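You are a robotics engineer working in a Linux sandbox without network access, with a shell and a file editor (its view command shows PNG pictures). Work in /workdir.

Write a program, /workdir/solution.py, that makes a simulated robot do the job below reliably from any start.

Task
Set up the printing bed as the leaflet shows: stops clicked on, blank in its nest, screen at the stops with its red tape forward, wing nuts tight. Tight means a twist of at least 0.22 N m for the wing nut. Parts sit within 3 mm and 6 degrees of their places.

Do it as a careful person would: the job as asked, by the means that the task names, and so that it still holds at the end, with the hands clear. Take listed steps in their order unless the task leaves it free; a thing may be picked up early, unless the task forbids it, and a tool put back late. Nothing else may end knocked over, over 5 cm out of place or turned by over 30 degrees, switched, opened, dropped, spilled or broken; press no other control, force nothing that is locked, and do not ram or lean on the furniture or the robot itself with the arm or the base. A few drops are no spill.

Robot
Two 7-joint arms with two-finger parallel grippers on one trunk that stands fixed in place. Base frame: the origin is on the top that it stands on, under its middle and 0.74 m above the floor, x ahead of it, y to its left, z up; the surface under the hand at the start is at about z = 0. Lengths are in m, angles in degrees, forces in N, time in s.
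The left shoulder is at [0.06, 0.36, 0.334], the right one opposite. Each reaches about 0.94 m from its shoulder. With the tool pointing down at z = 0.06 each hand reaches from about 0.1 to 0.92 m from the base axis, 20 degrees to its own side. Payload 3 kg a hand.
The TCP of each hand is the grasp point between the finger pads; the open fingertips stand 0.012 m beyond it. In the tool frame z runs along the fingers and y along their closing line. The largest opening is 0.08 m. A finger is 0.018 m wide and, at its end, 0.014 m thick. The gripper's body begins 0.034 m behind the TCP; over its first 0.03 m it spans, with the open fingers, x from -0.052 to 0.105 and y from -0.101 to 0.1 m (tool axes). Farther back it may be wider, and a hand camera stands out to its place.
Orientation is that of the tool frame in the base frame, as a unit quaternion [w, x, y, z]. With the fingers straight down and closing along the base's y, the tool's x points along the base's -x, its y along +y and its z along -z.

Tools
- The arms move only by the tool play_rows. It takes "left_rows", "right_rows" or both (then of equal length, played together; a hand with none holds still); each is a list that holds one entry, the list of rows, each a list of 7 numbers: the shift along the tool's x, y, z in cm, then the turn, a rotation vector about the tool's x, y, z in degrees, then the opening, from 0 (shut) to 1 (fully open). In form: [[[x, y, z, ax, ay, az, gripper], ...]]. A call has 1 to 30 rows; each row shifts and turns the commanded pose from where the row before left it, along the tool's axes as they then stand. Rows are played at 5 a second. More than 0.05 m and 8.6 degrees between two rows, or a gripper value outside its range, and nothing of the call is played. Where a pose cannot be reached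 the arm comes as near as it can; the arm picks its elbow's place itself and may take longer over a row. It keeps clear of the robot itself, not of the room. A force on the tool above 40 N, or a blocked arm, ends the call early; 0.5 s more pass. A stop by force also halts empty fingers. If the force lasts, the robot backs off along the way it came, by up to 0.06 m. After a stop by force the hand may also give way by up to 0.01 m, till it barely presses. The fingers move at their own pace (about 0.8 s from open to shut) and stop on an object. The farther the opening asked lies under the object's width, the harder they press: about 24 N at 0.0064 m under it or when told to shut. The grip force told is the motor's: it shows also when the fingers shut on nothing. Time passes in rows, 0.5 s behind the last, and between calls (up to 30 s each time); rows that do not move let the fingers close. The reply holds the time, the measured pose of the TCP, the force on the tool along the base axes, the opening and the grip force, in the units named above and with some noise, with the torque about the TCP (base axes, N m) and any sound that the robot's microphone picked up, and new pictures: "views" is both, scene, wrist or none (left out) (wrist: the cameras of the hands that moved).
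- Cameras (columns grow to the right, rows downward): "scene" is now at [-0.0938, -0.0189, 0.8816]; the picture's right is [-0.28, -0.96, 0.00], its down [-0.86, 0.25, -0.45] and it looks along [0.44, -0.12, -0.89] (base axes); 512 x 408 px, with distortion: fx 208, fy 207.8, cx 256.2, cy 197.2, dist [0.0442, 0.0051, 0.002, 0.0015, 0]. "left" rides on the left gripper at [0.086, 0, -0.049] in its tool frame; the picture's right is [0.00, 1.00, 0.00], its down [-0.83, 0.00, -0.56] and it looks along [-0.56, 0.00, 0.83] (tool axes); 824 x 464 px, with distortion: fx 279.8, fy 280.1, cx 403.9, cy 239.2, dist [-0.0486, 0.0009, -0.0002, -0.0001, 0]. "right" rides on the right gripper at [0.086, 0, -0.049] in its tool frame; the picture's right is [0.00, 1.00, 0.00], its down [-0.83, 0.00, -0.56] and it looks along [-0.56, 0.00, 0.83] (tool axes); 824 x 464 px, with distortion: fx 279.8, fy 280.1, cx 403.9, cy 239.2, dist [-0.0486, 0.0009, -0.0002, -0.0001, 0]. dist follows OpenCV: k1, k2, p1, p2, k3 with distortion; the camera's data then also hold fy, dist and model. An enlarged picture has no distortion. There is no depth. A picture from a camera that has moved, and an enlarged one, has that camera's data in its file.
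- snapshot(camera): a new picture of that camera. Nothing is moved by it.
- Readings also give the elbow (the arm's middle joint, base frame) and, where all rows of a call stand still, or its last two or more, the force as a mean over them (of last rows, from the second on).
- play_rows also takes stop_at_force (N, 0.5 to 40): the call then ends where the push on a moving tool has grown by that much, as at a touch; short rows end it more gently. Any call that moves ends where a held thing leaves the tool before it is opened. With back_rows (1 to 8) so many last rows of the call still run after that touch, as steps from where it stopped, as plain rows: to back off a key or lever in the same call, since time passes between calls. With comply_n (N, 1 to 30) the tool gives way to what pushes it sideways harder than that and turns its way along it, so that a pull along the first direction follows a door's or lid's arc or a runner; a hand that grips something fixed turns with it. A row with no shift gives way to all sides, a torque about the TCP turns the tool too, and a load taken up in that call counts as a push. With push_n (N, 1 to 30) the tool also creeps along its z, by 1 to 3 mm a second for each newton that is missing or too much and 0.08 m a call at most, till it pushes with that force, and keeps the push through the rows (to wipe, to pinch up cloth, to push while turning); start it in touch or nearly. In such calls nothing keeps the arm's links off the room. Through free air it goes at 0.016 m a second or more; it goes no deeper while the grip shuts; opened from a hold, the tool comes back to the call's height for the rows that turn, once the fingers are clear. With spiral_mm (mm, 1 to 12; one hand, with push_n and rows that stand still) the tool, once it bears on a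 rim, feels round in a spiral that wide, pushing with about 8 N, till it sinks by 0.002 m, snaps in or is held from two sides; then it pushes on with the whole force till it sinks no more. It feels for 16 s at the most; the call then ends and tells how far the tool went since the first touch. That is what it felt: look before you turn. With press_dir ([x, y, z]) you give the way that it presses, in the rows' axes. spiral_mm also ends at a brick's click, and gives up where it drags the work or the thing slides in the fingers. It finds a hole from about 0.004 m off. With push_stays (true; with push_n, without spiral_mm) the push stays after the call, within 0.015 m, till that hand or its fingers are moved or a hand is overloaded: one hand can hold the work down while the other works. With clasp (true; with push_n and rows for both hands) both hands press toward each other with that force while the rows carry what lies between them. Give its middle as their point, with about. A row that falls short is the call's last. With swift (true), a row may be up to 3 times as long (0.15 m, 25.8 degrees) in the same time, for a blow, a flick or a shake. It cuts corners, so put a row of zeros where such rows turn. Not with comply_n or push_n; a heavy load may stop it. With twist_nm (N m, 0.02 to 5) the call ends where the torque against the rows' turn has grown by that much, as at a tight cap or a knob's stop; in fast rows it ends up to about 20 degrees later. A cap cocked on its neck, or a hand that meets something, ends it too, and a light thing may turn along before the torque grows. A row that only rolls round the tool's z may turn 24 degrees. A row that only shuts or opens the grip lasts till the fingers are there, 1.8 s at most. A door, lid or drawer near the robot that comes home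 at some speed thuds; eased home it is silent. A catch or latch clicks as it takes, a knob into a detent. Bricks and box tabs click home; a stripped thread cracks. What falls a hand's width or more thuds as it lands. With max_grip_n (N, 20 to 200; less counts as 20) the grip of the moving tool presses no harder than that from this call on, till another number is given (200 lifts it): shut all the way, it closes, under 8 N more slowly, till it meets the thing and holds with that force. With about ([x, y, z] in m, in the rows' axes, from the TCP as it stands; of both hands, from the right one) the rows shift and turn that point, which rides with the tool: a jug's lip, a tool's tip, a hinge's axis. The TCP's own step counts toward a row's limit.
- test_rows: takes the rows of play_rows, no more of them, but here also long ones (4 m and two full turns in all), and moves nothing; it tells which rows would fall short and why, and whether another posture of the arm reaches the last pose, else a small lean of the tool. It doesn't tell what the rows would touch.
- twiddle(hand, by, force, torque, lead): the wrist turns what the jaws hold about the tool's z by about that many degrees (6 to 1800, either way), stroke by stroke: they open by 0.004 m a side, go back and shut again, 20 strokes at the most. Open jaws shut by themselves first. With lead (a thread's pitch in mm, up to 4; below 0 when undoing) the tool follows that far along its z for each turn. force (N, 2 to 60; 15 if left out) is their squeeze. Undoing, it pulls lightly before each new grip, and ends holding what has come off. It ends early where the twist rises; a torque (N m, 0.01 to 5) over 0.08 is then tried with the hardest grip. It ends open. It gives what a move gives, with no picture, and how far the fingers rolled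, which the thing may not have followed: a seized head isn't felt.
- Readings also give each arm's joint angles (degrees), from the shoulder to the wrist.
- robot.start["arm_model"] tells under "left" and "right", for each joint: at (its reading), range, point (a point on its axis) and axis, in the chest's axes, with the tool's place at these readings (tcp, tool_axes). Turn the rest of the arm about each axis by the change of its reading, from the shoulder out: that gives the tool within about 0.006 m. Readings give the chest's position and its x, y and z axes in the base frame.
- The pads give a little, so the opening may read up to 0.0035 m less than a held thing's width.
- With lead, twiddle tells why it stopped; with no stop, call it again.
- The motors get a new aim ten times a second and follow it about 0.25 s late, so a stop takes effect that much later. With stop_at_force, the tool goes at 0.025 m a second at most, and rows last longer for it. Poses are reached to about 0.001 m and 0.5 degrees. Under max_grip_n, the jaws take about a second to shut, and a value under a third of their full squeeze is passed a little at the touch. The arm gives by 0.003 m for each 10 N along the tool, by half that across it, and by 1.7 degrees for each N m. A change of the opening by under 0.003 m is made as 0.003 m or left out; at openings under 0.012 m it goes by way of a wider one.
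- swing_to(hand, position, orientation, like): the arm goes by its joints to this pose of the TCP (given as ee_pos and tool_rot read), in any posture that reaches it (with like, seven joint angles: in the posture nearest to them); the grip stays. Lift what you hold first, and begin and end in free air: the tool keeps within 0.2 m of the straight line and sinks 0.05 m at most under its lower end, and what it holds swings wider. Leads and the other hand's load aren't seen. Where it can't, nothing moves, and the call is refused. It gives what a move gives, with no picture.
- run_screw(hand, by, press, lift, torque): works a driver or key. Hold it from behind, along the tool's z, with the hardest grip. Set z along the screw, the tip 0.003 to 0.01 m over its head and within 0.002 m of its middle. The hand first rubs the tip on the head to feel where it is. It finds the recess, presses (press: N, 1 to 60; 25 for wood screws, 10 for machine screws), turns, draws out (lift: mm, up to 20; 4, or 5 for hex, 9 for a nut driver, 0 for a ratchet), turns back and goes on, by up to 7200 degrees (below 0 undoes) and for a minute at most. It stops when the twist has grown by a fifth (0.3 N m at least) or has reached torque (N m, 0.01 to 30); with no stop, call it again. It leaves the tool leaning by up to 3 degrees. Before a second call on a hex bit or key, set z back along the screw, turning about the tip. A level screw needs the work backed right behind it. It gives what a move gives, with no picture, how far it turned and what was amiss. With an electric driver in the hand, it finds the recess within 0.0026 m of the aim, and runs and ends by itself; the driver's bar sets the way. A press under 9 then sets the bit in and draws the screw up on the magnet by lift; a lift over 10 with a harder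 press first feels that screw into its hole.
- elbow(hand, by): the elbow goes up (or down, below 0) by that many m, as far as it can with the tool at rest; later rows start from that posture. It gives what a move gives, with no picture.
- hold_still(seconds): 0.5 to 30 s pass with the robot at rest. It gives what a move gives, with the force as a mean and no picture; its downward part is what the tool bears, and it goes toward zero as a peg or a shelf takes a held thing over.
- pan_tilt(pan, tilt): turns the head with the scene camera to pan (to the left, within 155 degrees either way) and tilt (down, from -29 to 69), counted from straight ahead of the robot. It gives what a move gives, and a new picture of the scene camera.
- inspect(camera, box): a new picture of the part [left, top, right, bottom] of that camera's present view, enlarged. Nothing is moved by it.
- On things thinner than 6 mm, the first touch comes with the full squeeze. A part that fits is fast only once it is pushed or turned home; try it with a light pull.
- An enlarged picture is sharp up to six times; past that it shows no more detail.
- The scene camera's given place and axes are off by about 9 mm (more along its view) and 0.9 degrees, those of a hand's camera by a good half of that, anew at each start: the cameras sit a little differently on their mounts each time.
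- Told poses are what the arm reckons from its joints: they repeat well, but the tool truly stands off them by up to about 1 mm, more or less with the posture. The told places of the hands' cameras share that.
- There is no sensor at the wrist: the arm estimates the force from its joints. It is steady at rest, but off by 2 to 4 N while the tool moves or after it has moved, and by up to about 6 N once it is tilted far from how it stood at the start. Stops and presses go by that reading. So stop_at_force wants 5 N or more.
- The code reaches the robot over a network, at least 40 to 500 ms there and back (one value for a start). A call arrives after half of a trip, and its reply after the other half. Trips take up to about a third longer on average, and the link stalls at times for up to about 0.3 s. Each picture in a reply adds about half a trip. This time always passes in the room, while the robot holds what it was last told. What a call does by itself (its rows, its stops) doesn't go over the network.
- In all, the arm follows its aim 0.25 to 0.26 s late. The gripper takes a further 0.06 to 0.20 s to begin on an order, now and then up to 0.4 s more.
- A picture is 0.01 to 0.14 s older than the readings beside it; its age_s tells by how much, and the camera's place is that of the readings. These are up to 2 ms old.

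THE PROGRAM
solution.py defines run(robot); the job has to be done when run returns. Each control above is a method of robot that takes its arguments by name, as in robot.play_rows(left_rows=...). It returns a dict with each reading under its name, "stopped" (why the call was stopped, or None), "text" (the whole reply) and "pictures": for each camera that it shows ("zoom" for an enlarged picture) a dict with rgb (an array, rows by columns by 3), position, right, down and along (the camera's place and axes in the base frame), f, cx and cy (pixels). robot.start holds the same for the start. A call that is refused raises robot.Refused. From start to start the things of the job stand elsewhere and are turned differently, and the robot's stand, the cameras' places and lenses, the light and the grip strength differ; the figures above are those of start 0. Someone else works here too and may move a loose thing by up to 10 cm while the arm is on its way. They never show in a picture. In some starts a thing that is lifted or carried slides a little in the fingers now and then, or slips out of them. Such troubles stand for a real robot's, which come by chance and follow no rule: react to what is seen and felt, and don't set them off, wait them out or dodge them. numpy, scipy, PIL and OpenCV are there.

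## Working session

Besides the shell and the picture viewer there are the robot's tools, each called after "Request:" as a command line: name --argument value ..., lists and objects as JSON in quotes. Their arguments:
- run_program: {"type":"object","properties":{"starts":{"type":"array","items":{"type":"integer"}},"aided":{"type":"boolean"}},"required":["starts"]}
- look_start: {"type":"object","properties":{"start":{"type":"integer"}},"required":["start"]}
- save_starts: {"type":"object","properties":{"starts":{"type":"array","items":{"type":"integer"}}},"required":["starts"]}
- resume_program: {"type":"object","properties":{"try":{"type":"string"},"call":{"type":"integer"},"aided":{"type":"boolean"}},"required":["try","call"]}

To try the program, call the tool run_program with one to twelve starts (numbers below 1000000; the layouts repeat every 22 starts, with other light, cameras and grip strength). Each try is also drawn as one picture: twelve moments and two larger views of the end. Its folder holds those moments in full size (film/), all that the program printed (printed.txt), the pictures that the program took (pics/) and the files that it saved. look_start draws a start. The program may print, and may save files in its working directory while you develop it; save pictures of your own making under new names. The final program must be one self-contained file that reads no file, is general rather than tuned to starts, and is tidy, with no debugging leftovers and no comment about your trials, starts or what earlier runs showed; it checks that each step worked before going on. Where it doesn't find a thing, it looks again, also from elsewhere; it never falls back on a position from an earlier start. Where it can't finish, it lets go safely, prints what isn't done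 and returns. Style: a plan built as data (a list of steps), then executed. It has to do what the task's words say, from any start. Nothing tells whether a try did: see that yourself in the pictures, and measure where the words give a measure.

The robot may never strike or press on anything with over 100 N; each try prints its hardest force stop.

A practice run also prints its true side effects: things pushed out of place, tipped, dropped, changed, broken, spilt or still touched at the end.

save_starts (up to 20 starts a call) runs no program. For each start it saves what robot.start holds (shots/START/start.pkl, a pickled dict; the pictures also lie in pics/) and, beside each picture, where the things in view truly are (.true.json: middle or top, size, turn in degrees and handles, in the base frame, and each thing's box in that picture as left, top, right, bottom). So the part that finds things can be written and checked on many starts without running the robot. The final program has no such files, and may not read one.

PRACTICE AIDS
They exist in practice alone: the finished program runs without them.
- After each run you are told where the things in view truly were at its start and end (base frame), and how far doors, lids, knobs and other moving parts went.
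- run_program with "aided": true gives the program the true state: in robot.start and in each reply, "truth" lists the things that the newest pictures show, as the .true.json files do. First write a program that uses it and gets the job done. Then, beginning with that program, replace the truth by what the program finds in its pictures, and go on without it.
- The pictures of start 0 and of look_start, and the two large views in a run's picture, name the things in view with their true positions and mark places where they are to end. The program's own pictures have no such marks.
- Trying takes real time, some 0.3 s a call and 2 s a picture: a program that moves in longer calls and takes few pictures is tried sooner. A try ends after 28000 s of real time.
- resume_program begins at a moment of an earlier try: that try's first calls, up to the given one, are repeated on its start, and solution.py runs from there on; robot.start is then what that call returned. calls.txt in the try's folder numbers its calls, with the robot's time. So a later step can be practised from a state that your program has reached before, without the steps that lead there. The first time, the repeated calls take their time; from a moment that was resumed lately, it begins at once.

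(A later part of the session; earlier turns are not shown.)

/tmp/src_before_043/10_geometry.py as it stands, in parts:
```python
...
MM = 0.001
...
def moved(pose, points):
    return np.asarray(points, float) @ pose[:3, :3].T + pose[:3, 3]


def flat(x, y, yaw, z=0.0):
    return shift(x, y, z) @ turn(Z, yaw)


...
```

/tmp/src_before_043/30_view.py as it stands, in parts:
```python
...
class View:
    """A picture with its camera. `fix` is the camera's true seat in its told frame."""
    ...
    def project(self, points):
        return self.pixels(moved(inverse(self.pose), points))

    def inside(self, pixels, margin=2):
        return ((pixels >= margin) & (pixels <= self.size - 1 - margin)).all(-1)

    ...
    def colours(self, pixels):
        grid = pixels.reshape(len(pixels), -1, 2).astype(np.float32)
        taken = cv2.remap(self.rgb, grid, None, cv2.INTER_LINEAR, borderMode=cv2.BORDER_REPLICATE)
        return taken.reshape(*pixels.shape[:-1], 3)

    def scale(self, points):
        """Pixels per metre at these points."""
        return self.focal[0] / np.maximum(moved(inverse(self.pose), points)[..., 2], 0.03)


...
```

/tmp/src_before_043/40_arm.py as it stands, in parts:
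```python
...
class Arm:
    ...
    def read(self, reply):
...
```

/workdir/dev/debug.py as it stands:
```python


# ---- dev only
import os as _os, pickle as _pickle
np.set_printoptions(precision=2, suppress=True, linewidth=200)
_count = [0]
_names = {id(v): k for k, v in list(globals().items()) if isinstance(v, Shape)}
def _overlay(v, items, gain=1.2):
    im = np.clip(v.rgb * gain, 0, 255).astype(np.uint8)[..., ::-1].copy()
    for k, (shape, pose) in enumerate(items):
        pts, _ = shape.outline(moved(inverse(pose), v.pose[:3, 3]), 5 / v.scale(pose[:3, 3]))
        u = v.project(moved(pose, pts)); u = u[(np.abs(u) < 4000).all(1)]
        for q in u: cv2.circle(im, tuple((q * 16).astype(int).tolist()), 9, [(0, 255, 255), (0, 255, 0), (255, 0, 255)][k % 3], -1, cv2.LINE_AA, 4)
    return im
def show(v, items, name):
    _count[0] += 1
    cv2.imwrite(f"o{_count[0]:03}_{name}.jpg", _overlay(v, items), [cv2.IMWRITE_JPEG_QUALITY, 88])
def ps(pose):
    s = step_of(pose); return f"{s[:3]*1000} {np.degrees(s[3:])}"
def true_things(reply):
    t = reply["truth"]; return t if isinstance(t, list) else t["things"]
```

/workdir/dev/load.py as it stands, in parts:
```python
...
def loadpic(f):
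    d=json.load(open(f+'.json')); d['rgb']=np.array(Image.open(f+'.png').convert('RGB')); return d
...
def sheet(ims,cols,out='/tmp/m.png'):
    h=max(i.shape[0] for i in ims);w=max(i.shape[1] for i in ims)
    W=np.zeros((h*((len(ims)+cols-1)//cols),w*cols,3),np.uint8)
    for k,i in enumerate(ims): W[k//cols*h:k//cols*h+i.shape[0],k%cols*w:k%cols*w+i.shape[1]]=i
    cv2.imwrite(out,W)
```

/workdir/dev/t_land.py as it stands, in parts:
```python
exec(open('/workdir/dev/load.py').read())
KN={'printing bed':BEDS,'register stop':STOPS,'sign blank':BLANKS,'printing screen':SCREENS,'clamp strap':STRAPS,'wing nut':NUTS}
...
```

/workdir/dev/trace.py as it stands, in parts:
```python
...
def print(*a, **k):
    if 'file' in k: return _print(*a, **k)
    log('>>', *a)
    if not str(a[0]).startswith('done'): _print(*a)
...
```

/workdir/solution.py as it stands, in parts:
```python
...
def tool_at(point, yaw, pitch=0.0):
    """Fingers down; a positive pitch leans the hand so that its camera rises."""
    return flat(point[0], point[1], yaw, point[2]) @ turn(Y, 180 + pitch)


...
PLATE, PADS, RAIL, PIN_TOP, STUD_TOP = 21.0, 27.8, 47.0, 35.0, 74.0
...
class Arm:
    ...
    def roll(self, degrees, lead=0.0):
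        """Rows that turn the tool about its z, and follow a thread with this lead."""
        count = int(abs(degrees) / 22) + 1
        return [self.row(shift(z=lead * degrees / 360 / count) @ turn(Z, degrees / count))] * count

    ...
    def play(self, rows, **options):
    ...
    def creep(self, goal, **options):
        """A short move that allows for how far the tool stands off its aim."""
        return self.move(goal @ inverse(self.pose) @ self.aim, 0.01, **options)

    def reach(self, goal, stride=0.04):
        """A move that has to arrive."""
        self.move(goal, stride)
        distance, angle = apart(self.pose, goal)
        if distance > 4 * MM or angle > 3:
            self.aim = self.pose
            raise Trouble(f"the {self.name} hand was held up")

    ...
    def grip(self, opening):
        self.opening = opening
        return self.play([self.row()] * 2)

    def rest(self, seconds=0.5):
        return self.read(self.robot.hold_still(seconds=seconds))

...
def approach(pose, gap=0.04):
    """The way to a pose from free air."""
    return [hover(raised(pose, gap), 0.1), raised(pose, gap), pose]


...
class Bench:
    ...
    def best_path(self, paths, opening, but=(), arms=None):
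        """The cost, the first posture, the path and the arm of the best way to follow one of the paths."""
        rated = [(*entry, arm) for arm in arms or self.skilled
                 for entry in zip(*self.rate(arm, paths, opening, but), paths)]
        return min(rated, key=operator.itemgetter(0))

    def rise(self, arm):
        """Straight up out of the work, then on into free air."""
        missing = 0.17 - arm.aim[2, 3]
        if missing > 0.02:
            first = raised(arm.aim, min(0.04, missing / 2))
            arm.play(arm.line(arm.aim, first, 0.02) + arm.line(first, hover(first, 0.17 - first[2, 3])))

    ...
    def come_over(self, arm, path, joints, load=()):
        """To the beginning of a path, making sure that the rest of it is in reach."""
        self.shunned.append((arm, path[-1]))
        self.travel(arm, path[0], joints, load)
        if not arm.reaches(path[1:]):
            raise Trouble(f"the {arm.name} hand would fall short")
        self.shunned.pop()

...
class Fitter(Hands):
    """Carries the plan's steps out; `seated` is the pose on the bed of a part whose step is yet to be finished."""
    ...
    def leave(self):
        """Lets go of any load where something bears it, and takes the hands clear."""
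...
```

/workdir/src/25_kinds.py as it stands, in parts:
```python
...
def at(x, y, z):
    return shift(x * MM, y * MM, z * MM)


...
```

Request:
run_program --starts '[104,105,106,107,108,109,110,111,112,113,114,115]'

```text
start 104: the program ran to its end; ended at 1010 s after 870 calls; force stops 0; side effects: none; picture: runs/043_start104/film.png
truly, at the start (base frame, m): printing bed middle [0.325, -0.021, 0.037], turned -172.0 degrees; sign blank middle [0.206, 0.221, 0.015], turned -78.0 degrees; printing screen middle [0.389, -0.316, 0.01], turned -85.0 degrees; clamp strap middle [0.339, 0.25, 0.005], turned -1.0 degrees; clamp strap middle [0.422, 0.28, 0.005], turned -77.0 degrees; register stop middle [0.42, 0.142, 0.01], turned 90.0 degrees; register stop middle [0.427, 0.215, 0.01], turned 62.0 degrees; register stop middle [0.53, 0.311, 0.01], turned 144.0 degrees; wing nut middle [0.126, -0.126, 0.008], turned -30.0 degrees; wing nut middle [0.289, -0.263, 0.008], turned -84.0 degrees; printing leaflet middle [0.613, 0.004, 0.133], turned -85.0 degrees; reflective tape roll middle [0.7, -0.38, 0.013], turned 180.0 degrees; reflective tape roll middle [0.62, -0.45, 0.013], turned 180.0 degrees; reflective tape roll middle [0.72, -0.5, 0.013], turned 180.0 degrees
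truly, at the end (base frame, m): printing bed middle [0.324, -0.022, 0.037], turned -173.0 degrees; printing screen middle [0.322, -0.01, 0.038], turned -173.0 degrees; clamp strap middle [0.273, -0.094, 0.053], turned -173.0 degrees; clamp strap middle [0.392, -0.079, 0.053], turned -173.0 degrees; register stop middle [0.253, 0.057, 0.031], turned -51.0 degrees; register stop middle [0.426, 0.004, 0.031], turned 100.0 degrees; register stop middle [0.372, 0.072, 0.031], turned 151.0 degrees; wing nut middle [0.273, -0.095, 0.068], turned -126.0 degrees; wing nut middle [0.392, -0.079, 0.068], turned -149.0 degrees
side stop: the stop is not where it was
done: side stop
done: first front stop
done: second front stop
done: blank
done: screen
done: first strap
done: second strap
done: first wing nut
done: second wing nut

start 105: the program ran to its end; ended at 1198 s after 846 calls; force stops 0; side effects: none; picture: runs/043_start105/film.png
truly, at the start (base frame, m): printing bed middle [0.343, -0.088, 0.037], turned 17.0 degrees; sign blank middle [0.245, 0.184, 0.015], turned -98.0 degrees; printing screen middle [0.417, -0.354, 0.01], turned 14.0 degrees; clamp strap middle [0.127, 0.146, 0.005], turned -34.0 degrees; clamp strap middle [0.47, 0.219, 0.005], turned -54.0 degrees; register stop middle [0.486, 0.155, 0.01], turned 67.0 degrees; register stop middle [0.407, 0.17, 0.01], turned 152.0 degrees; wing nut middle [0.127, -0.175, 0.008], turned -89.0 degrees; wing nut middle [0.254, -0.325, 0.008], turned 142.0 degrees; printing leaflet middle [0.676, -0.066, 0.133], turned -89.0 degrees; reflective tape roll middle [0.62, -0.5, 0.013], turned 180.0 degrees; reflective tape roll middle [0.7, -0.43, 0.013], turned 180.0 degrees;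 reflective tape roll middle [0.72, -0.55, 0.013], turned 180.0 degrees; reflective tape roll middle [0.61, -0.62, 0.013], turned 180.0 degrees
truly, at the end (base frame, m): printing bed middle [0.342, -0.088, 0.037], turned 17.0 degrees; printing screen middle [0.346, -0.1, 0.038], turned 16.0 degrees; clamp strap middle [0.381, -0.008, 0.053], turned 16.0 degrees; clamp strap middle [0.266, -0.042, 0.053], turned 17.0 degrees; register stop middle [0.425, -0.154, 0.031], turned 10.0 degrees; register stop middle [0.246, -0.129, 0.031], turned 53.0 degrees; register stop middle [0.31, -0.188, 0.031], turned 140.0 degrees; wing nut middle [0.381, -0.008, 0.068], turned -146.0 degrees; wing nut middle [0.266, -0.042, 0.068], turned -147.0 degrees
done: side stop
done: first front stop
done: second front stop
blank: the right hand has lost its hold
done: blank
done: screen
done: first strap
done: second strap
done: first wing nut
done: second wing nut

start 106: the program ran to its end; ended at 1038 s after 818 calls; force stops 0; side effects: none; picture: runs/043_start106/film.png
truly, at the start (base frame, m): printing bed middle [0.397, -0.093, 0.037], turned -93.0 degrees; sign blank middle [0.268, 0.182, 0.015], turned -95.0 degrees; printing screen middle [0.389, -0.431, 0.01], turned -107.0 degrees; clamp strap middle [0.479, 0.246, 0.005], turned 136.0 degrees; clamp strap middle [0.156, 0.165, 0.005], turned -122.0 degrees; register stop middle [0.447, 0.112, 0.01], turned 68.0 degrees; register stop middle [0.362, 0.184, 0.01], turned 170.0 degrees; register stop middle [0.524, 0.314, 0.01], turned 92.0 degrees; wing nut middle [0.353, -0.284, 0.008], turned 60.0 degrees; wing nut middle [0.241, -0.38, 0.008], turned -49.0 degrees; printing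 leaflet middle [0.671, -0.16, 0.133], turned -92.0 degrees; reflective tape roll middle [0.62, -0.5, 0.013], turned -180.0 degrees; reflective tape roll middle [0.7, -0.43, 0.013], turned -180.0 degrees
truly, at the end (base frame, m): printing bed middle [0.395, -0.094, 0.037], turned -93.0 degrees; printing screen middle [0.384, -0.094, 0.038], turned -93.0 degrees; clamp strap middle [0.464, -0.038, 0.053], turned -93.0 degrees; clamp strap middle [0.457, -0.158, 0.053], turned -93.0 degrees; register stop middle [0.305, -0.15, 0.031], turned 65.0 degrees; register stop middle [0.389, 0.011, 0.031], turned 166.0 degrees; register stop middle [0.312, -0.03, 0.031], turned 32.0 degrees; wing nut middle [0.464, -0.038, 0.068], turned 106.0 degrees; wing nut middle [0.458, -0.158, 0.068], turned -161.0 degrees
done: side stop
done: first front stop
done: second front stop
done: blank
done: screen
done: first strap
done: second strap
done: first wing nut
done: second wing nut

start 107: the program ran to its end; ended at 982 s after 828 calls; force stops 0; side effects: none; picture: runs/043_start107/film.png
truly, at the start (base frame, m): printing bed middle [0.341, -0.179, 0.037], turned -1.0 degrees; sign blank middle [0.241, 0.158, 0.015], turned -122.0 degrees; printing screen middle [0.419, -0.456, 0.01], turned -175.0 degrees; clamp strap middle [0.535, 0.126, 0.005], turned 77.0 degrees; clamp strap middle [0.453, 0.024, 0.005], turned -100.0 degrees; register stop middle [0.307, -0.036, 0.01], turned -51.0 degrees; register stop middle [0.303, 0.057, 0.01], turned -47.0 degrees; register stop middle [0.427, 0.191, 0.01], turned -51.0 degrees; wing nut middle [0.356, -0.34, 0.008], turned 141.0 degrees; wing nut middle [0.268, -0.53, 0.008], turned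 154.0 degrees; printing leaflet middle [0.663, -0.131, 0.133], turned -90.0 degrees; reflective tape roll middle [0.62, -0.55, 0.013], turned -180.0 degrees; reflective tape roll middle [0.7, -0.48, 0.013], turned -180.0 degrees
truly, at the end (base frame, m): printing bed middle [0.342, -0.18, 0.037], turned -1.0 degrees; printing screen middle [0.343, -0.193, 0.038], turned -1.0 degrees; clamp strap middle [0.283, -0.113, 0.053], turned -1.0 degrees; clamp strap middle [0.403, -0.114, 0.053], turned -1.0 degrees; register stop middle [0.401, -0.267, 0.031], turned -111.0 degrees; register stop middle [0.281, -0.266, 0.031], turned 20.0 degrees; register stop middle [0.237, -0.19, 0.031], turned -112.0 degrees; wing nut middle [0.283, -0.113, 0.068], turned -135.0 degrees; wing nut middle [0.403, -0.115, 0.068], turned 56.0 degrees
done: side stop
done: first front stop
done: second front stop
blank: the right hand has lost its hold
blank: the blank cannot be seated as it is held
blank: the right hand has lost its hold
done: blank
done: screen
done: first strap
done: second strap
done: first wing nut
second wing nut: the right hand has lost its hold
done: second wing nut

start 108: the program ran to its end; ended at 1022 s after 890 calls; force stops 0; side effects: none; picture: runs/043_start108/film.png
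truly, at the start (base frame, m): printing bed middle [0.39, -0.137, 0.037], turned 167.0 degrees; sign blank middle [0.261, 0.079, 0.015], turned -73.0 degrees; printing screen middle [0.494, -0.503, 0.01], turned -90.0 degrees; clamp strap middle [0.419, 0.151, 0.005], turned 19.0 degrees; clamp strap middle [0.562, 0.166, 0.005], turned -129.0 degrees; register stop middle [0.532, 0.025, 0.01], turned -92.0 degrees; register stop middle [0.421, 0.032, 0.01], turned 85.0 degrees; register stop middle [0.376, 0.082, 0.01], turned -165.0 degrees; wing nut middle [0.18, -0.212, 0.008], turned 42.0 degrees; wing nut middle [0.381, -0.464, 0.008], turned 108.0 degrees; printing leaflet middle [0.672, -0.164, 0.133], turned -90.0 degrees; reflective tape roll middle [0.62, -0.55, 0.013], turned -180.0 degrees; reflective tape roll middle [0.7, -0.48, 0.013], turned -180.0 degrees
truly, at the end (base frame, m): printing bed middle [0.39, -0.137, 0.037], turned 167.0 degrees; printing screen middle [0.393, -0.125, 0.038], turned 167.0 degrees; clamp strap middle [0.318, -0.188, 0.053], turned 167.0 degrees; clamp strap middle [0.435, -0.214, 0.053], turned 167.0 degrees; register stop middle [0.351, -0.039, 0.031], turned -105.0 degrees; register stop middle [0.468, -0.066, 0.031], turned 25.0 degrees; register stop middle [0.495, -0.148, 0.031], turned 123.0 degrees; wing nut middle [0.317, -0.188, 0.068], turned 176.0 degrees; wing nut middle [0.434, -0.215, 0.068], turned 167.0 degrees
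done: side stop
first front stop: the stop is not where it was
done: first front stop
done: second front stop
done: blank
done: screen
done: first strap
done: second strap
done: first wing nut
second wing nut: the wing nut lies otherwise than it seemed
second wing nut: the left hand has lost its hold
second wing nut: the left hand has lost its hold
done: second wing nut

start 109: the program ran to its end; ended at 1004 s after 800 calls; force stops 0; side effects: none; picture: runs/043_start109/film.png
truly, at the start (base frame, m): printing bed middle [0.391, -0.039, 0.037], turned -9.0 degrees; sign blank middle [0.247, 0.231, 0.015], turned -79.0 degrees; printing screen middle [0.369, -0.383, 0.01], turned 179.0 degrees; clamp strap middle [0.466, 0.399, 0.005], turned -14.0 degrees; clamp strap middle [0.505, 0.142, 0.005], turned -46.0 degrees; register stop middle [0.452, 0.225, 0.01], turned -75.0 degrees; register stop middle [0.434, 0.155, 0.01], turned 147.0 degrees; register stop middle [0.392, 0.31, 0.01], turned 57.0 degrees; wing nut middle [0.256, -0.237, 0.008], turned -74.0 degrees; wing nut middle [0.327, -0.245, 0.008], turned 67.0 degrees; printing leaflet middle [0.669, 0.003, 0.133], turned -87.0 degrees; reflective tape roll middle [0.62, -0.45, 0.013], turned -180.0 degrees; reflective tape roll middle [0.7, -0.38, 0.013], turned -180.0 degrees; reflective tape roll middle [0.61, -0.57, 0.013], turned -180.0 degrees
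truly, at the end (base frame, m): printing bed middle [0.392, -0.038, 0.037], turned -9.0 degrees; printing screen middle [0.391, -0.05, 0.038], turned -9.0 degrees; clamp strap middle [0.343, 0.037, 0.053], turned -9.0 degrees; clamp strap middle [0.462, 0.018, 0.053], turned -9.0 degrees; register stop middle [0.32, -0.114, 0.031], turned -114.0 degrees; register stop middle [0.287, -0.034, 0.031], turned 151.0 degrees; register stop middle [0.438, -0.133, 0.031], turned 41.0 degrees; wing nut middle [0.462, 0.018, 0.068], turned -81.0 degrees; wing nut middle [0.343, 0.037, 0.068], turned -170.0 degrees
done: side stop
done: first front stop
done: second front stop
done: blank
done: screen
done: first strap
done: second strap
done: first wing nut
done: second wing nut

start 110: the program ran to its end; ended at 1116 s after 890 calls; force stops 0; side effects: none; picture: runs/043_start110/film.png
truly, at the start (base frame, m): printing bed middle [0.355, -0.13, 0.037], turned -90.0 degrees; sign blank middle [0.248, 0.138, 0.015], turned -63.0 degrees; printing screen middle [0.423, -0.454, 0.01], turned -95.0 degrees; clamp strap middle [0.163, -0.073, 0.005], turned -144.0 degrees; clamp strap middle [0.477, 0.141, 0.005], turned -77.0 degrees; register stop middle [0.221, 0.015, 0.01], turned -12.0 degrees; register stop middle [0.355, 0.099, 0.01], turned 99.0 degrees; register stop middle [0.482, 0.203, 0.01], turned -82.0 degrees; wing nut middle [0.202, -0.206, 0.008], turned -52.0 degrees; wing nut middle [0.298, -0.373, 0.008], turned 17.0 degrees; reflective tape roll middle [0.62, -0.55, 0.013], turned 180.0 degrees; printing leaflet middle [0.655, -0.19, 0.133], turned -88.0 degrees; reflective tape roll middle [0.7, -0.48, 0.013], turned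 180.0 degrees; reflective tape roll middle [0.61, -0.67, 0.013], turned 180.0 degrees; reflective tape roll middle [0.72, -0.6, 0.013], turned 180.0 degrees
truly, at the end (base frame, m): printing bed middle [0.357, -0.131, 0.037], turned -90.0 degrees; printing screen middle [0.344, -0.131, 0.038], turned -90.0 degrees; clamp strap middle [0.423, -0.191, 0.053], turned -90.0 degrees; clamp strap middle [0.423, -0.071, 0.053], turned -90.0 degrees; register stop middle [0.27, -0.191, 0.031], turned -8.0 degrees; register stop middle [0.27, -0.071, 0.031], turned 67.0 degrees; register stop middle [0.345, -0.026, 0.031], turned -171.0 degrees; wing nut middle [0.423, -0.191, 0.068], turned 144.0 degrees; wing nut middle [0.423, -0.071, 0.068], turned -127.0 degrees
done: side stop
done: first front stop
done: second front stop
done: blank
done: screen
done: first strap
done: second strap
done: first wing nut
done: second wing nut

start 111: the program ran to its end; ended at 866 s after 779 calls; force stops 0; side effects: none; picture: runs/043_start111/film.png
truly, at the start (base frame, m): printing bed middle [0.355, -0.13, 0.037], turned -90.0 degrees; sign blank middle [0.251, 0.137, 0.015], turned -76.0 degrees; printing screen middle [0.438, -0.439, 0.01], turned -121.0 degrees; clamp strap middle [0.376, 0.178, 0.005], turned 131.0 degrees; clamp strap middle [0.281, 0.255, 0.005], turned -22.0 degrees; register stop middle [0.436, 0.087, 0.01], turned 101.0 degrees; register stop middle [0.381, 0.1, 0.01], turned -50.0 degrees; register stop middle [0.464, 0.184, 0.01], turned -105.0 degrees; wing nut middle [0.263, -0.373, 0.008], turned 89.0 degrees; printing leaflet middle [0.642, -0.016, 0.133], turned -80.0 degrees; reflective tape roll middle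 [0.62, -0.55, 0.013], turned -180.0 degrees; reflective tape roll middle [0.7, -0.48, 0.013], turned -180.0 degrees; reflective tape roll middle [0.61, -0.67, 0.013], turned -180.0 degrees; reflective tape roll middle [0.72, -0.6, 0.013], turned -180.0 degrees
truly, at the end (base frame, m): printing bed middle [0.353, -0.13, 0.037], turned -91.0 degrees; printing screen middle [0.341, -0.131, 0.038], turned -90.0 degrees; clamp strap middle [0.42, -0.071, 0.053], turned -91.0 degrees; clamp strap middle [0.418, -0.191, 0.053], turned -91.0 degrees; register stop middle [0.267, -0.07, 0.031], turned -51.0 degrees; register stop middle [0.342, -0.026, 0.031], turned -112.0 degrees; register stop middle [0.266, -0.19, 0.031], turned -167.0 degrees; wing nut middle [0.419, -0.071, 0.068], turned 110.0 degrees; wing nut middle [0.418, -0.191, 0.068], turned -72.0 degrees
done: side stop
done: first front stop
done: second front stop
done: blank
done: screen
done: first strap
done: second strap
done: first wing nut
done: second wing nut

start 112: the program ran to its end; ended at 1162 s after 885 calls; force stops 0; side effects: none; picture: runs/043_start112/film.png
truly, at the start (base frame, m): printing bed middle [0.334, -0.082, 0.037], turned 10.0 degrees; sign blank middle [0.257, 0.128, 0.015], turned -115.0 degrees; printing screen middle [0.394, -0.406, 0.01], turned 83.0 degrees; clamp strap middle [0.44, 0.137, 0.005], turned 17.0 degrees; clamp strap middle [0.526, 0.092, 0.005], turned -33.0 degrees; register stop middle [0.364, 0.082, 0.01], turned -88.0 degrees; register stop middle [0.373, 0.125, 0.01], turned -72.0 degrees; register stop middle [0.5, 0.262, 0.01], turned 144.0 degrees; wing nut middle [0.258, -0.298, 0.008], turned 109.0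 degrees; wing nut middle [0.183, -0.356, 0.008], turned -7.0 degrees; printing leaflet middle [0.679, -0.08, 0.133], turned -90.0 degrees; reflective tape roll middle [0.62, -0.5, 0.013], turned -180.0 degrees; reflective tape roll middle [0.7, -0.43, 0.013], turned -180.0 degrees; reflective tape roll middle [0.61, -0.62, 0.013], turned -180.0 degrees; reflective tape roll middle [0.72, -0.55, 0.013], turned -180.0 degrees
truly, at the end (base frame, m): printing bed middle [0.333, -0.083, 0.037], turned 10.0 degrees; printing screen middle [0.334, -0.094, 0.038], turned 10.0 degrees; clamp strap middle [0.261, -0.029, 0.053], turned 10.0 degrees; clamp strap middle [0.379, -0.007, 0.053], turned 10.0 degrees; register stop middle [0.289, -0.179, 0.031], turned -167.0 degrees; register stop middle [0.407, -0.157, 0.031], turned -121.0 degrees; register stop middle [0.232, -0.113, 0.031], turned 96.0 degrees; wing nut middle [0.262, -0.029, 0.068], turned -154.0 degrees; wing nut middle [0.38, -0.007, 0.068], turned -155.0 degrees
done: side stop
done: first front stop
done: second front stop
done: blank
done: screen
done: first strap
done: second strap
done: first wing nut
second wing nut: the left hand was held up
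second wing nut: the wing nut lies otherwise than it seemed
done: second wing nut

start 113: the program ran to its end; ended at 1053 s after 893 calls; force stops 0; side effects: none; picture: runs/043_start113/film.png
truly, at the start (base frame, m): printing bed middle [0.355, -0.13, 0.037], turned -90.0 degrees; sign blank middle [0.283, 0.164, 0.015], turned -88.0 degrees; printing screen middle [0.44, -0.422, 0.01], turned -177.0 degrees; clamp strap middle [0.132, -0.036, 0.005], turned 149.0 degrees; clamp strap middle [0.507, 0.069, 0.005], turned 84.0 degrees; register stop middle [0.32, 0.07, 0.01], turned 177.0 degrees; register stop middle [0.442, 0.107, 0.01], turned 165.0 degrees; wing nut middle [0.296, -0.363, 0.008], turned -3.0 degrees; printing leaflet middle [0.681, -0.097, 0.133], turned -90.0 degrees; reflective tape roll middle [0.62, -0.55, 0.013], turned 180.0 degrees; reflective tape roll middle [0.7, -0.48, 0.013], turned 180.0 degrees; reflective tape roll middle [0.61, -0.67, 0.013], turned 180.0 degrees; reflective tape roll middle [0.72, -0.6, 0.013], turned 180.0 degrees
truly, at the end (base frame, m): printing bed middle [0.355, -0.131, 0.037], turned -90.0 degrees; printing screen middle [0.344, -0.13, 0.038], turned -90.0 degrees; clamp strap middle [0.422, -0.191, 0.053], turned -90.0 degrees; clamp strap middle [0.422, -0.071, 0.053], turned -90.0 degrees; register stop middle [0.269, -0.071, 0.031], turned 176.0 degrees; register stop middle [0.269, -0.191, 0.031], turned -120.0 degrees; register stop middle [0.343, -0.026, 0.031], turned 112.0 degrees; wing nut middle [0.421, -0.07, 0.068], turned -64.0 degrees; wing nut middle [0.422, -0.19, 0.068], turned 148.0 degrees
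done: side stop
done: first front stop
done: second front stop
done: blank
done: screen
done: first strap
done: second strap
done: first wing nut
done: second wing nut

start 114: the program ran to its end; ended at 1335 s after 832 calls; force stops 0; side effects: none; picture: runs/043_start114/film.png
truly, at the start (base frame, m): printing bed middle [0.361, -0.112, 0.037], turned 86.0 degrees; sign blank middle [0.268, 0.155, 0.015], turned -105.0 degrees; printing screen middle [0.455, -0.428, 0.01], turned -82.0 degrees; clamp strap middle [0.101, 0.059, 0.005], turned 28.0 degrees; clamp strap middle [0.519, 0.058, 0.005], turned -173.0 degrees; register stop middle [0.343, 0.065, 0.01], turned 165.0 degrees; register stop middle [0.455, 0.108, 0.01], turned 148.0 degrees; register stop middle [0.349, 0.105, 0.01], turned -38.0 degrees; wing nut middle [0.316, -0.339, 0.008], turned 100.0 degrees; printing leaflet middle [0.677, -0.127, 0.133], turned -90.0 degrees; reflective tape roll middle [0.62, -0.55, 0.013], turned -180.0 degrees; reflective tape roll middle [0.7, -0.48, 0.013], turned -180.0 degrees; reflective tape roll middle [0.61, -0.67, 0.013], turned -180.0 degrees; reflective tape roll middle [0.72, -0.6, 0.013], turned -180.0 degrees
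truly, at the end (base frame, m): printing bed middle [0.361, -0.113, 0.037], turned 87.0 degrees; printing screen middle [0.373, -0.114, 0.038], turned 87.0 degrees; clamp strap middle [0.298, -0.05, 0.053], turned 87.0 degrees; clamp strap middle [0.292, -0.169, 0.053], turned 87.0 degrees; register stop middle [0.45, -0.057, 0.031], turned 161.0 degrees; register stop middle [0.367, -0.218, 0.031], turned 85.0 degrees; register stop middle [0.444, -0.177, 0.031], turned -101.0 degrees; wing nut middle [0.298, -0.049, 0.068], turned 139.0 degrees; wing nut middle [0.292, -0.169, 0.068], turned -177.0 degrees
done: side stop
done: first front stop
done: second front stop
done: blank
done: screen
done: first strap
done: second strap
done: first wing nut
second wing nut: the wing nut lies otherwise than it seemed
done: second wing nut

start 115: the program ran to its end; ended at 1063 s after 837 calls; force stops 0; side effects: none; picture: runs/043_start115/film.png
truly, at the start (base frame, m): printing bed middle [0.325, 0.493, 0.037], turned 166.0 degrees; sign blank middle [0.303, 0.774, 0.015], turned -101.0 degrees; printing screen middle [0.444, 0.101, 0.01], turned -106.0 degrees; clamp strap middle [0.42, 0.775, 0.005], turned 80.0 degrees; clamp strap middle [0.52, 0.742, 0.005], turned 53.0 degrees; register stop middle [0.439, 0.663, 0.01], turned -50.0 degrees; register stop middle [0.418, 0.706, 0.01], turned -108.0 degrees; register stop middle [0.339, 0.868, 0.01], turned 111.0 degrees; wing nut middle [0.28, 0.323, 0.008], turned 92.0 degrees; wing nut middle [0.316, 0.212, 0.008], turned 132.0 degrees; reflective tape roll middle [0.62, 0.05, 0.013], turned 180.0 degrees; reflective tape roll middle [0.7, 0.12, 0.013], turned 180.0 degrees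; reflective tape roll middle [0.61, -0.07, 0.013], turned 180.0 degrees; reflective tape roll middle [0.72, 0.0, 0.013], turned 180.0 degrees; reflective tape roll middle [0.71, -0.12, 0.013], turned 180.0 degrees; printing leaflet middle [0.679, 0.47, 0.133], turned -90.0 degrees
truly, at the end (base frame, m): printing bed middle [0.346, 0.503, 0.037], turned 167.0 degrees; printing screen middle [0.348, 0.515, 0.038], turned 167.0 degrees; clamp strap middle [0.389, 0.425, 0.053], turned 166.0 degrees; clamp strap middle [0.272, 0.453, 0.053], turned 167.0 degrees; register stop middle [0.307, 0.601, 0.031], turned -65.0 degrees; register stop middle [0.424, 0.574, 0.031], turned -95.0 degrees; register stop middle [0.45, 0.491, 0.031], turned 69.0 degrees; wing nut middle [0.272, 0.453, 0.068], turned -172.0 degrees; wing nut middle [0.389, 0.425, 0.068], turned 100.0 degrees
done: side stop
done: first front stop
done: second front stop
done: blank
screen: the screen is not where it was
done: screen
done: first strap
done: second strap
first wing nut: the wing nut lies otherwise than it seemed
done: first wing nut
second wing nut: the place cannot be reached from high above
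done: second wing nut
```

```bash
cd /workdir && ls runs/043_start104 runs/043_start104/film && cat runs/043_start104/printed.txt | head -20 && tail -5 runs/043_start104/calls.txt && ls runs/043_start104/pics | grep -v "png\|json" | head
```

```text
runs/043_start104:
calls.txt
film
film.png
pics
printed.txt
solution.py

runs/043_start104/film:
00_0s.png
01_43s.png
02_80s.png
03_124s.png
04_173s.png
05_241s.png
06_340s.png
07_468s.png
08_645s.png
09_753s.png
10_884s.png
11_1010s.png
side stop: the stop is not where it was
done: side stop
done: first front stop
done: second front stop
done: blank
done: screen
done: first strap
done: second strap
done: first wing nut
done: second wing nut
866 1003.1 s play_rows
867 1004.9 s play_rows
868 1006.7 s play_rows
869 1008.5 s swing_to
870 1010.3 s swing_to
```

View /workdir/runs/043_start107/film.png

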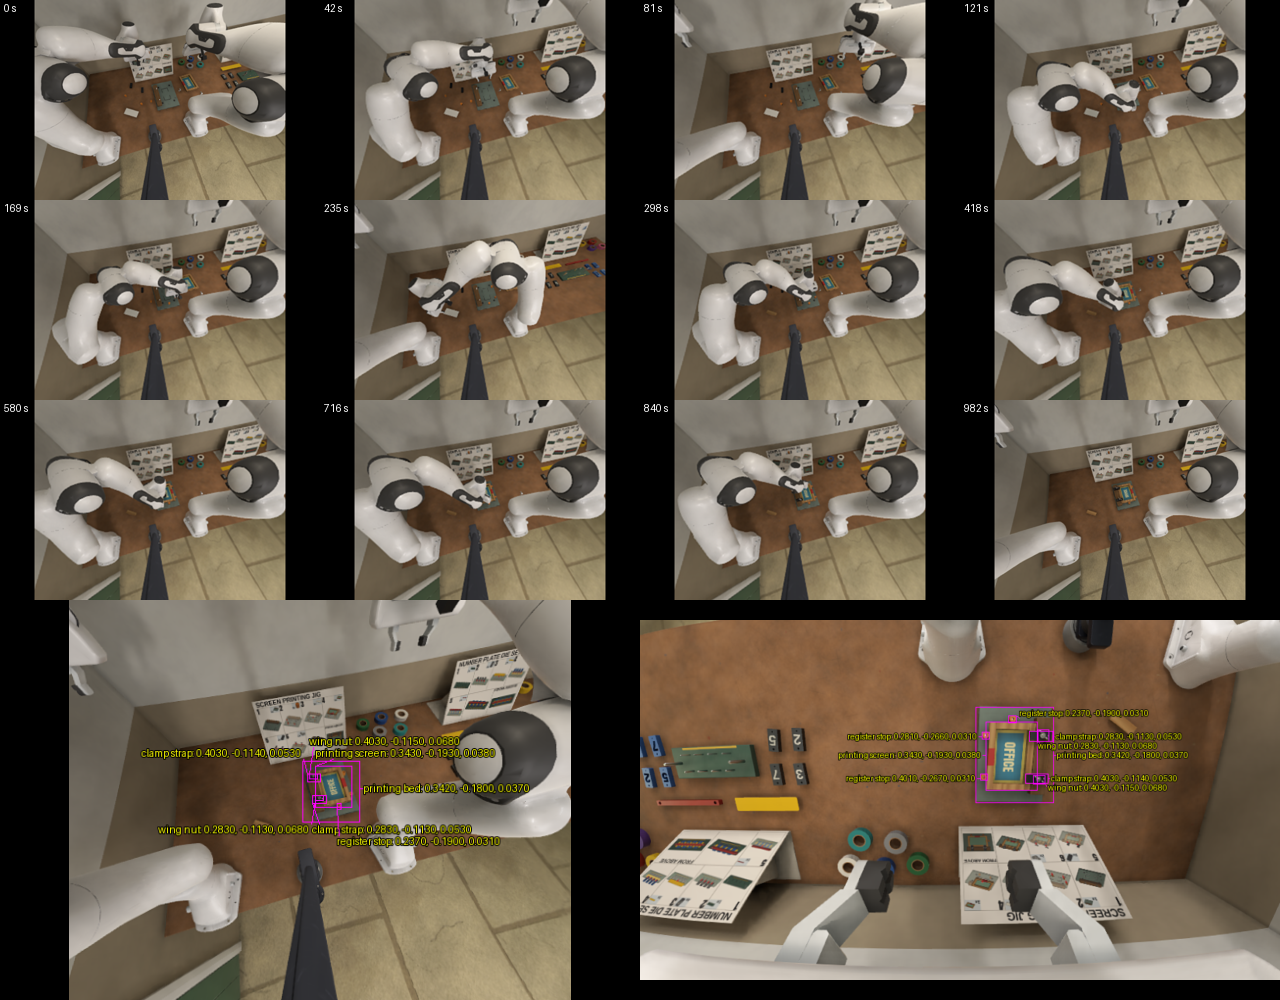

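```bash
cd /workdir && cat > /tmp/meas.py <<'EOF'
import numpy as np
D={
104:((324,-22,-173),(322,-10,-173),[(273,-94),(392,-79)],[(253,57),(426,4),(372,72)],[(273,-95),(392,-79)]),
105:((342,-88,17),(346,-100,16),[(381,-8),(266,-42)],[(425,-154),(246,-129),(310,-188)],[(381,-8),(266,-42)]),
106:((395,-94,-93),(384,-94,-93),[(464,-38),(457,-158)],[(305,-150),(389,11),(312,-30)],[(464,-38),(458,-158)]),
107:((342,-180,-1),(343,-193,-1),[(283,-113),(403,-114)],[(401,-267),(281,-266),(237,-190)],[(283,-113),(403,-115)]),
108:((390,-137,167),(393,-125,167),[(318,-188),(435,-214)],[(351,-39),(468,-66),(495,-148)],[(317,-188),(434,-215)]),
109:((392,-38,-9),(391,-50,-9),[(343,37),(462,18)],[(320,-114),(287,-34),(438,-133)],[(462,18),(343,37)]),
110:((357,-131,-90),(344,-131,-90),[(423,-191),(423,-71)],[(270,-191),(270,-71),(345,-26)],[(423,-191),(423,-71)]),
111:((353,-130,-91),(341,-131,-90),[(420,-71),(418,-191)],[(267,-70),(342,-26),(266,-190)],[(419,-71),(418,-191)]),
112:((333,-83,10),(334,-94,10),[(261,-29),(379,-7)],[(289,-179),(407,-157),(232,-113)],[(262,-29),(380,-7)]),
113:((355,-131,-90),(344,-130,-90),[(422,-191),(422,-71)],[(269,-71),(269,-191),(343,-26)],[(421,-70),(422,-190)]),
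114:((361,-113,87),(373,-114,87),[(298,-50),(292,-169)],[(450,-57),(367,-218),(444,-177)],[(298,-49),(292,-169)]),
115:((346,503,167),(348,515,167),[(389,425),(272,453)],[(307,601),(424,574),(450,491)],[(272,453),(389,425)])}
for n,(b,s,st,sp,nu) in D.items():
    a=np.radians(b[2]);R=np.array([[np.cos(a),np.sin(a)],[-np.sin(a),np.cos(a)]])
    L=lambda p:R@(np.array(p[:2])-b[:2])+[0,11.65]
    w=lambda P,T:max(min(np.linalg.norm(L(p)-t) for t in T) for p in P)
    S=[(-60,78.1),(60,78.1)]
    print(n,'screen %.1f mm %d deg'%(np.linalg.norm(L(s)),s[2]-b[2]),'straps %.1f'%w(st,S),'stops %.1f'%w(sp,[(-104.6,0),(-60,-74.6),(60,-74.6)]),'nuts %.1f'%w(nu,S))
EOF
python3 /tmp/meas.py; cat runs/043_start104/pics/$(ls runs/043_start104/pics | grep zoom.json | head -1); sed -n 150,200p runs/043_start104/calls.txt | tr '\n' ';'
```

```text
104 screen 0.7 mm 0 deg straps 1.7 stops 1.7 nuts 1.7
105 screen 1.0 mm -1 deg straps 1.5 stops 1.1 nuts 1.5
106 screen 0.9 mm 0 deg straps 1.4 stops 0.9 nuts 0.7
107 screen 1.8 mm 0 deg straps 0.6 stops 1.0 nuts 0.5
108 screen 0.8 mm 0 deg straps 1.9 stops 1.3 nuts 0.5
109 screen 1.0 mm 0 deg straps 0.4 stops 0.9 nuts 0.4
110 screen 1.3 mm 0 deg straps 0.4 stops 0.8 nuts 0.4
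111 screen 1.3 mm 1 deg straps 0.5 stops 1.7 nuts 1.5
112 screen 1.1 mm 0 deg straps 1.7 stops 0.7 nuts 1.1
113 screen 1.2 mm 0 deg straps 0.6 stops 0.5 nuts 1.1
114 screen 0.5 mm 0 deg straps 0.7 stops 0.7 nuts 0.7
115 screen 0.9 mm 0 deg straps 1.4 stops 0.6 nuts 1.4
{"position": [0.2916, 0.2911, 0.4572], "right": [0.3408, 0.9402, 0.0011], "down": [0.9194, -0.3335, 0.2084], "along": [0.1963, -0.07, -0.9781], "f": 1017.4, "cx": 652.4, "cy": 587.7, "age_s": 0.125}150 195.7 s play_rows;151 196.7 s play_rows;152 197.7 s play_rows;153 198.7 s play_rows;154 202.3 s play_rows;155 205.3 s swing_to;156 207.1 s swing_to;157 208.9 s swing_to;158 209.1 s test_rows;159 210.4 s play_rows;160 210.6 s inspect;161 212.5 s play_rows;162 212.6 s inspect;163 214.2 s play_rows;164 215.6 s play_rows;165 216.9 s play_rows;166 218.9 s play_rows;167 219.0 s inspect;168 225.6 s swing_to;169 225.7 s test_rows;170 226.8 s hold_still;171 226.9 s inspect;172 227.1 s snapshot;173 228.8 s play_rows;174 228.9 s inspect;175 229.1 s snapshot;176 230.8 s play_rows;177 230.9 s inspect;178 231.1 s snapshot;179 232.9 s play_rows;180 233.7 s play_rows;181 234.4 s play_rows;182 235.2 s play_rows;183 239.4 s play_rows;184 240.2 s play_rows;185 241.4 s play_rows;186 242.4 s play_rows;187 243.8 s play_rows;188 244.6 s play_rows;189 245.6 s play_rows;190 246.6 s play_rows;191 247.6 s play_rows;192 248.6 s play_rows;193 249.6 s play_rows;194 250.6 s play_rows;195 253.9 s play_rows;196 258.1 s swing_to;197 258.2 s test_rows;198 260.0 s play_rows;199 260.1 s inspect;200 262.6 s play_rows;
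```

```bash
cd /workdir && cat > /tmp/blanks.py <<'EOF'
exec(open('/workdir/dev/load.py').read())
exec(open('/tmp/meas.py').read().split('for n,')[0])
import os
run=sys.argv[1]
ims=[];ends=[]
for n,(b,*_) in D.items():
    bed=flat(b[0]*MM,b[1]*MM,b[2])@at(0,-11.65,0)
    pts=moved(bed,[[x*MM,y*MM,0.026] for x in (-50,-35,35,50) for y in (-18,0,18)])
    fs=sorted(glob.glob(f'runs/{run}_start{n}/pics/*_zoom.json'),key=lambda f:int(os.path.basename(f).split('_')[0]))
    last=None
    for f in fs[:len(fs)*3//4]:
        v=View(loadpic(f[:-5])); u=v.project(pts)
        if v.inside(u).all():
            c=v.colours(u); 
            if ((c.min(1)>150)&(c.max(1)-c.min(1)<45)).mean()>0.7 and v.scale(pts[0])>1500: last=(f,v)
            if last and ((c[:,2]-c[:,0])>40).mean()>0.5: break
    f,v=last; im=cv2.resize(v.rgb.astype(np.uint8)[...,::-1],(412,232)); cv2.putText(im,f'{n} {os.path.basename(f)[:4]}',(4,16),0,0.55,(0,255,255),2); ims.append(im)
sheet(ims,3)
EOF
python3 /tmp/blanks.py 043
```

```text
(no output)
```

View /tmp/m.png

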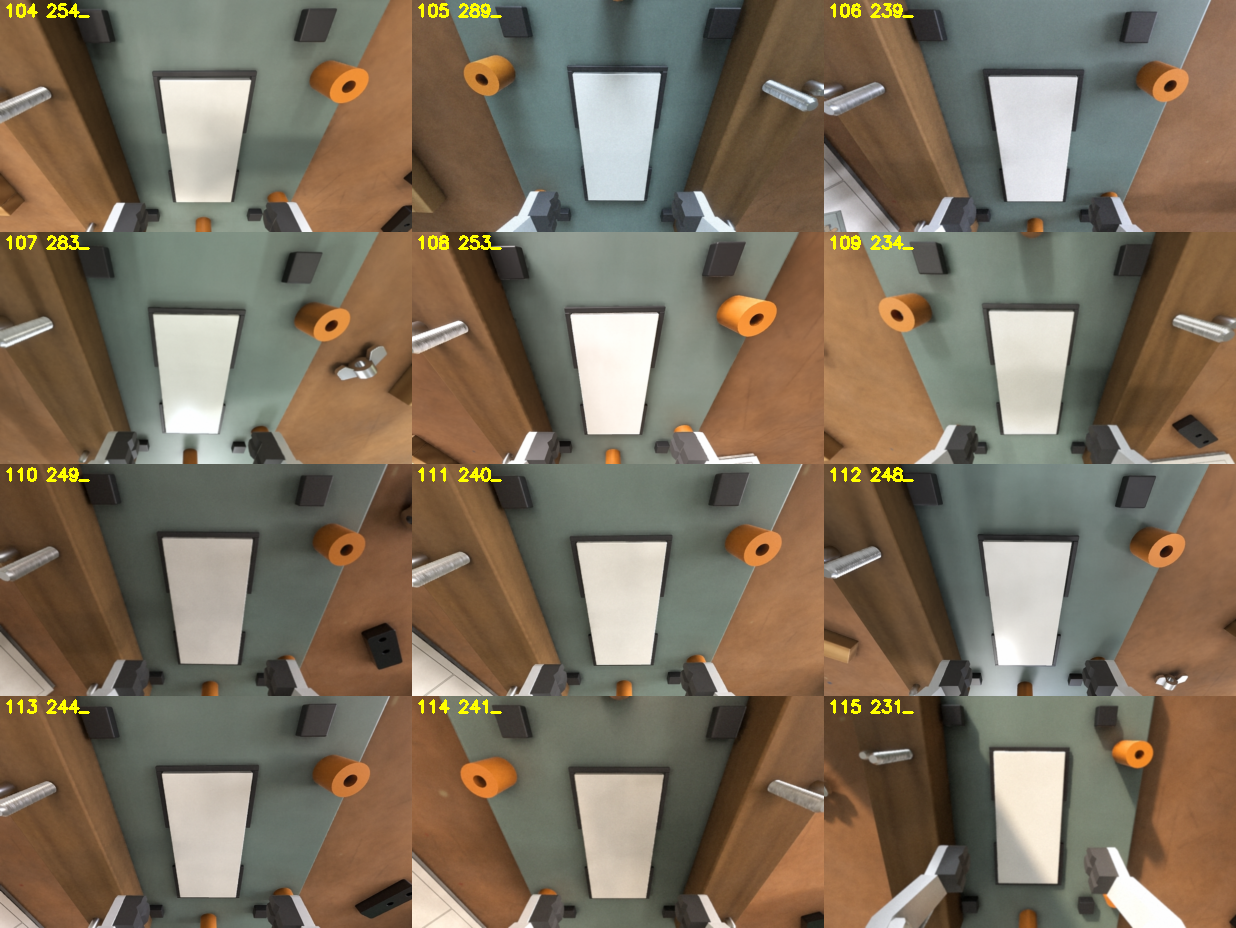

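```bash
cd /workdir && cp solution.py /workdir/final_043.py && grep -n "truth" dev/debug.py dev/trace.py | head -8 | cut -c1-220; cat > dev/tight.py <<'EOF'


def run(robot):
    f = Fitter(robot)
    f.skilled = list(f.arms)

    def seen(reply, name):
        T = reply["truth"]; T = T if isinstance(T, list) else T["things"]
        return [t for t in T if t["name"] == name]

    def look_all():
        out = {}
        for cam in ("left", "right", "scene"):
            r = robot.snapshot(camera=cam)
            for n in ("wing nut", "printing bed"):
                for t in seen(r, n):
                    out[n, round(t["centre"][0], 2), round(t["centre"][1], 2)] = t
        return out

    def yaw(t):
        return [v for k, v in t.items() if "turn" in k or "yaw" in k][0]

    things = look_all()
    b = [t for k, t in things.items() if k[0] == "printing bed"][0]
    f.bed = flat(*b["centre"][:2], yaw(b)) @ at(0, -11.65, 0)
    for key, t in things.items():
        if key[0] != "wing nut":
            continue
        p = np.array(t["centre"]); p[2] = (RAIL + 10.7) * MM + f.NUT_GRIP
        paths = [approach(tool_at(p, yaw(t) + k * 180), 0.03) + [tool_at(p, yaw(t) + k * 180 - 25)] for k in (0.5, 1.5)]
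        paths2 = [approach(tool_at(p, yaw(t) + k * 180), 0.03) + [tool_at(p, yaw(t) + k * 180 - 25)] for k in (0, 1)]
        for cand in (paths, paths2):
            cost, joints, path, arm = f.best_path(cand, 0.048)
            f.come_over(arm, path, joints)
            arm.grip(0.048); arm.reach(path[1]); arm.creep(path[2], stop_at_force=10)
            arm.grip(0)
            if arm.width < 0.02:
                break
            arm.grip(0.048); f.rise(arm)

        def now():
            r = robot.snapshot(camera=arm.name)
            n = min(seen(r, "wing nut"), key=lambda q: np.linalg.norm(np.array(q["centre"][:2]) - p[:2]))
            bs = seen(r, "printing bed")
            return yaw(n), yaw(bs[0]) if bs else None

        arm.rest(); idle = arm.twist
        print("nut", key, "width %.1f idle %.2f" % (arm.width / MM, idle), "nut, bed yaw", now())
        for k in range(16):
            arm.play(arm.roll(1.5))
            print("   rolled %.1f twist %.2f width %.1f" % (1.5 * (k + 1), arm.twist - idle, arm.width / MM), now())
            if arm.twist - idle > 0.36:
                break
        arm.grip(0.048); f.rise(arm)
    f.leave()
EOF
cat src/*.py dev/tight.py dev/resume.py > solution.py && python3 -m py_compile solution.py; tail -1 runs/043_start111/calls.txt;  tail -1 runs/043_start107/calls.txt; tail -1 runs/043_start108/calls.txt; python3 - <<'EOF'
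import json
print(json.load(open('/workdir/shots/0/pics/000_scene.true.json'))['things'][0])
EOF
```

```text
dev/debug.py:21:    t = reply["truth"]; return t if isinstance(t, list) else t["things"]
dev/trace.py:5:_T = {'t': 0.0, 'truth': [], 'n': 0, 'r0': _time.time()}
dev/trace.py:18:    return [(t['name'][-6:], [round(c*1000) for c in t['centre']], round(t['yaw']), round(t.get('tilt',0))) for t in _T['truth'] if t['name'] == _NAMES.get(name) or name is None and t['name'] in _NAMES.va
dev/trace.py:29:            if rep.get('truth'): _T['truth'] = true_things(rep)
779 865.9 s swing_to
824 981.7 s swing_to
890 1022.3 s swing_to
{'name': 'printing bed', 'centre': [0.355, -0.13, 0.037], 'size': [0.28, 0.21, 0.074], 'yaw': -90.0, 'tilt': 0, 'foot_top_z': [0.0, 0.074], 'box': [218, 169, 287, 222]}
```

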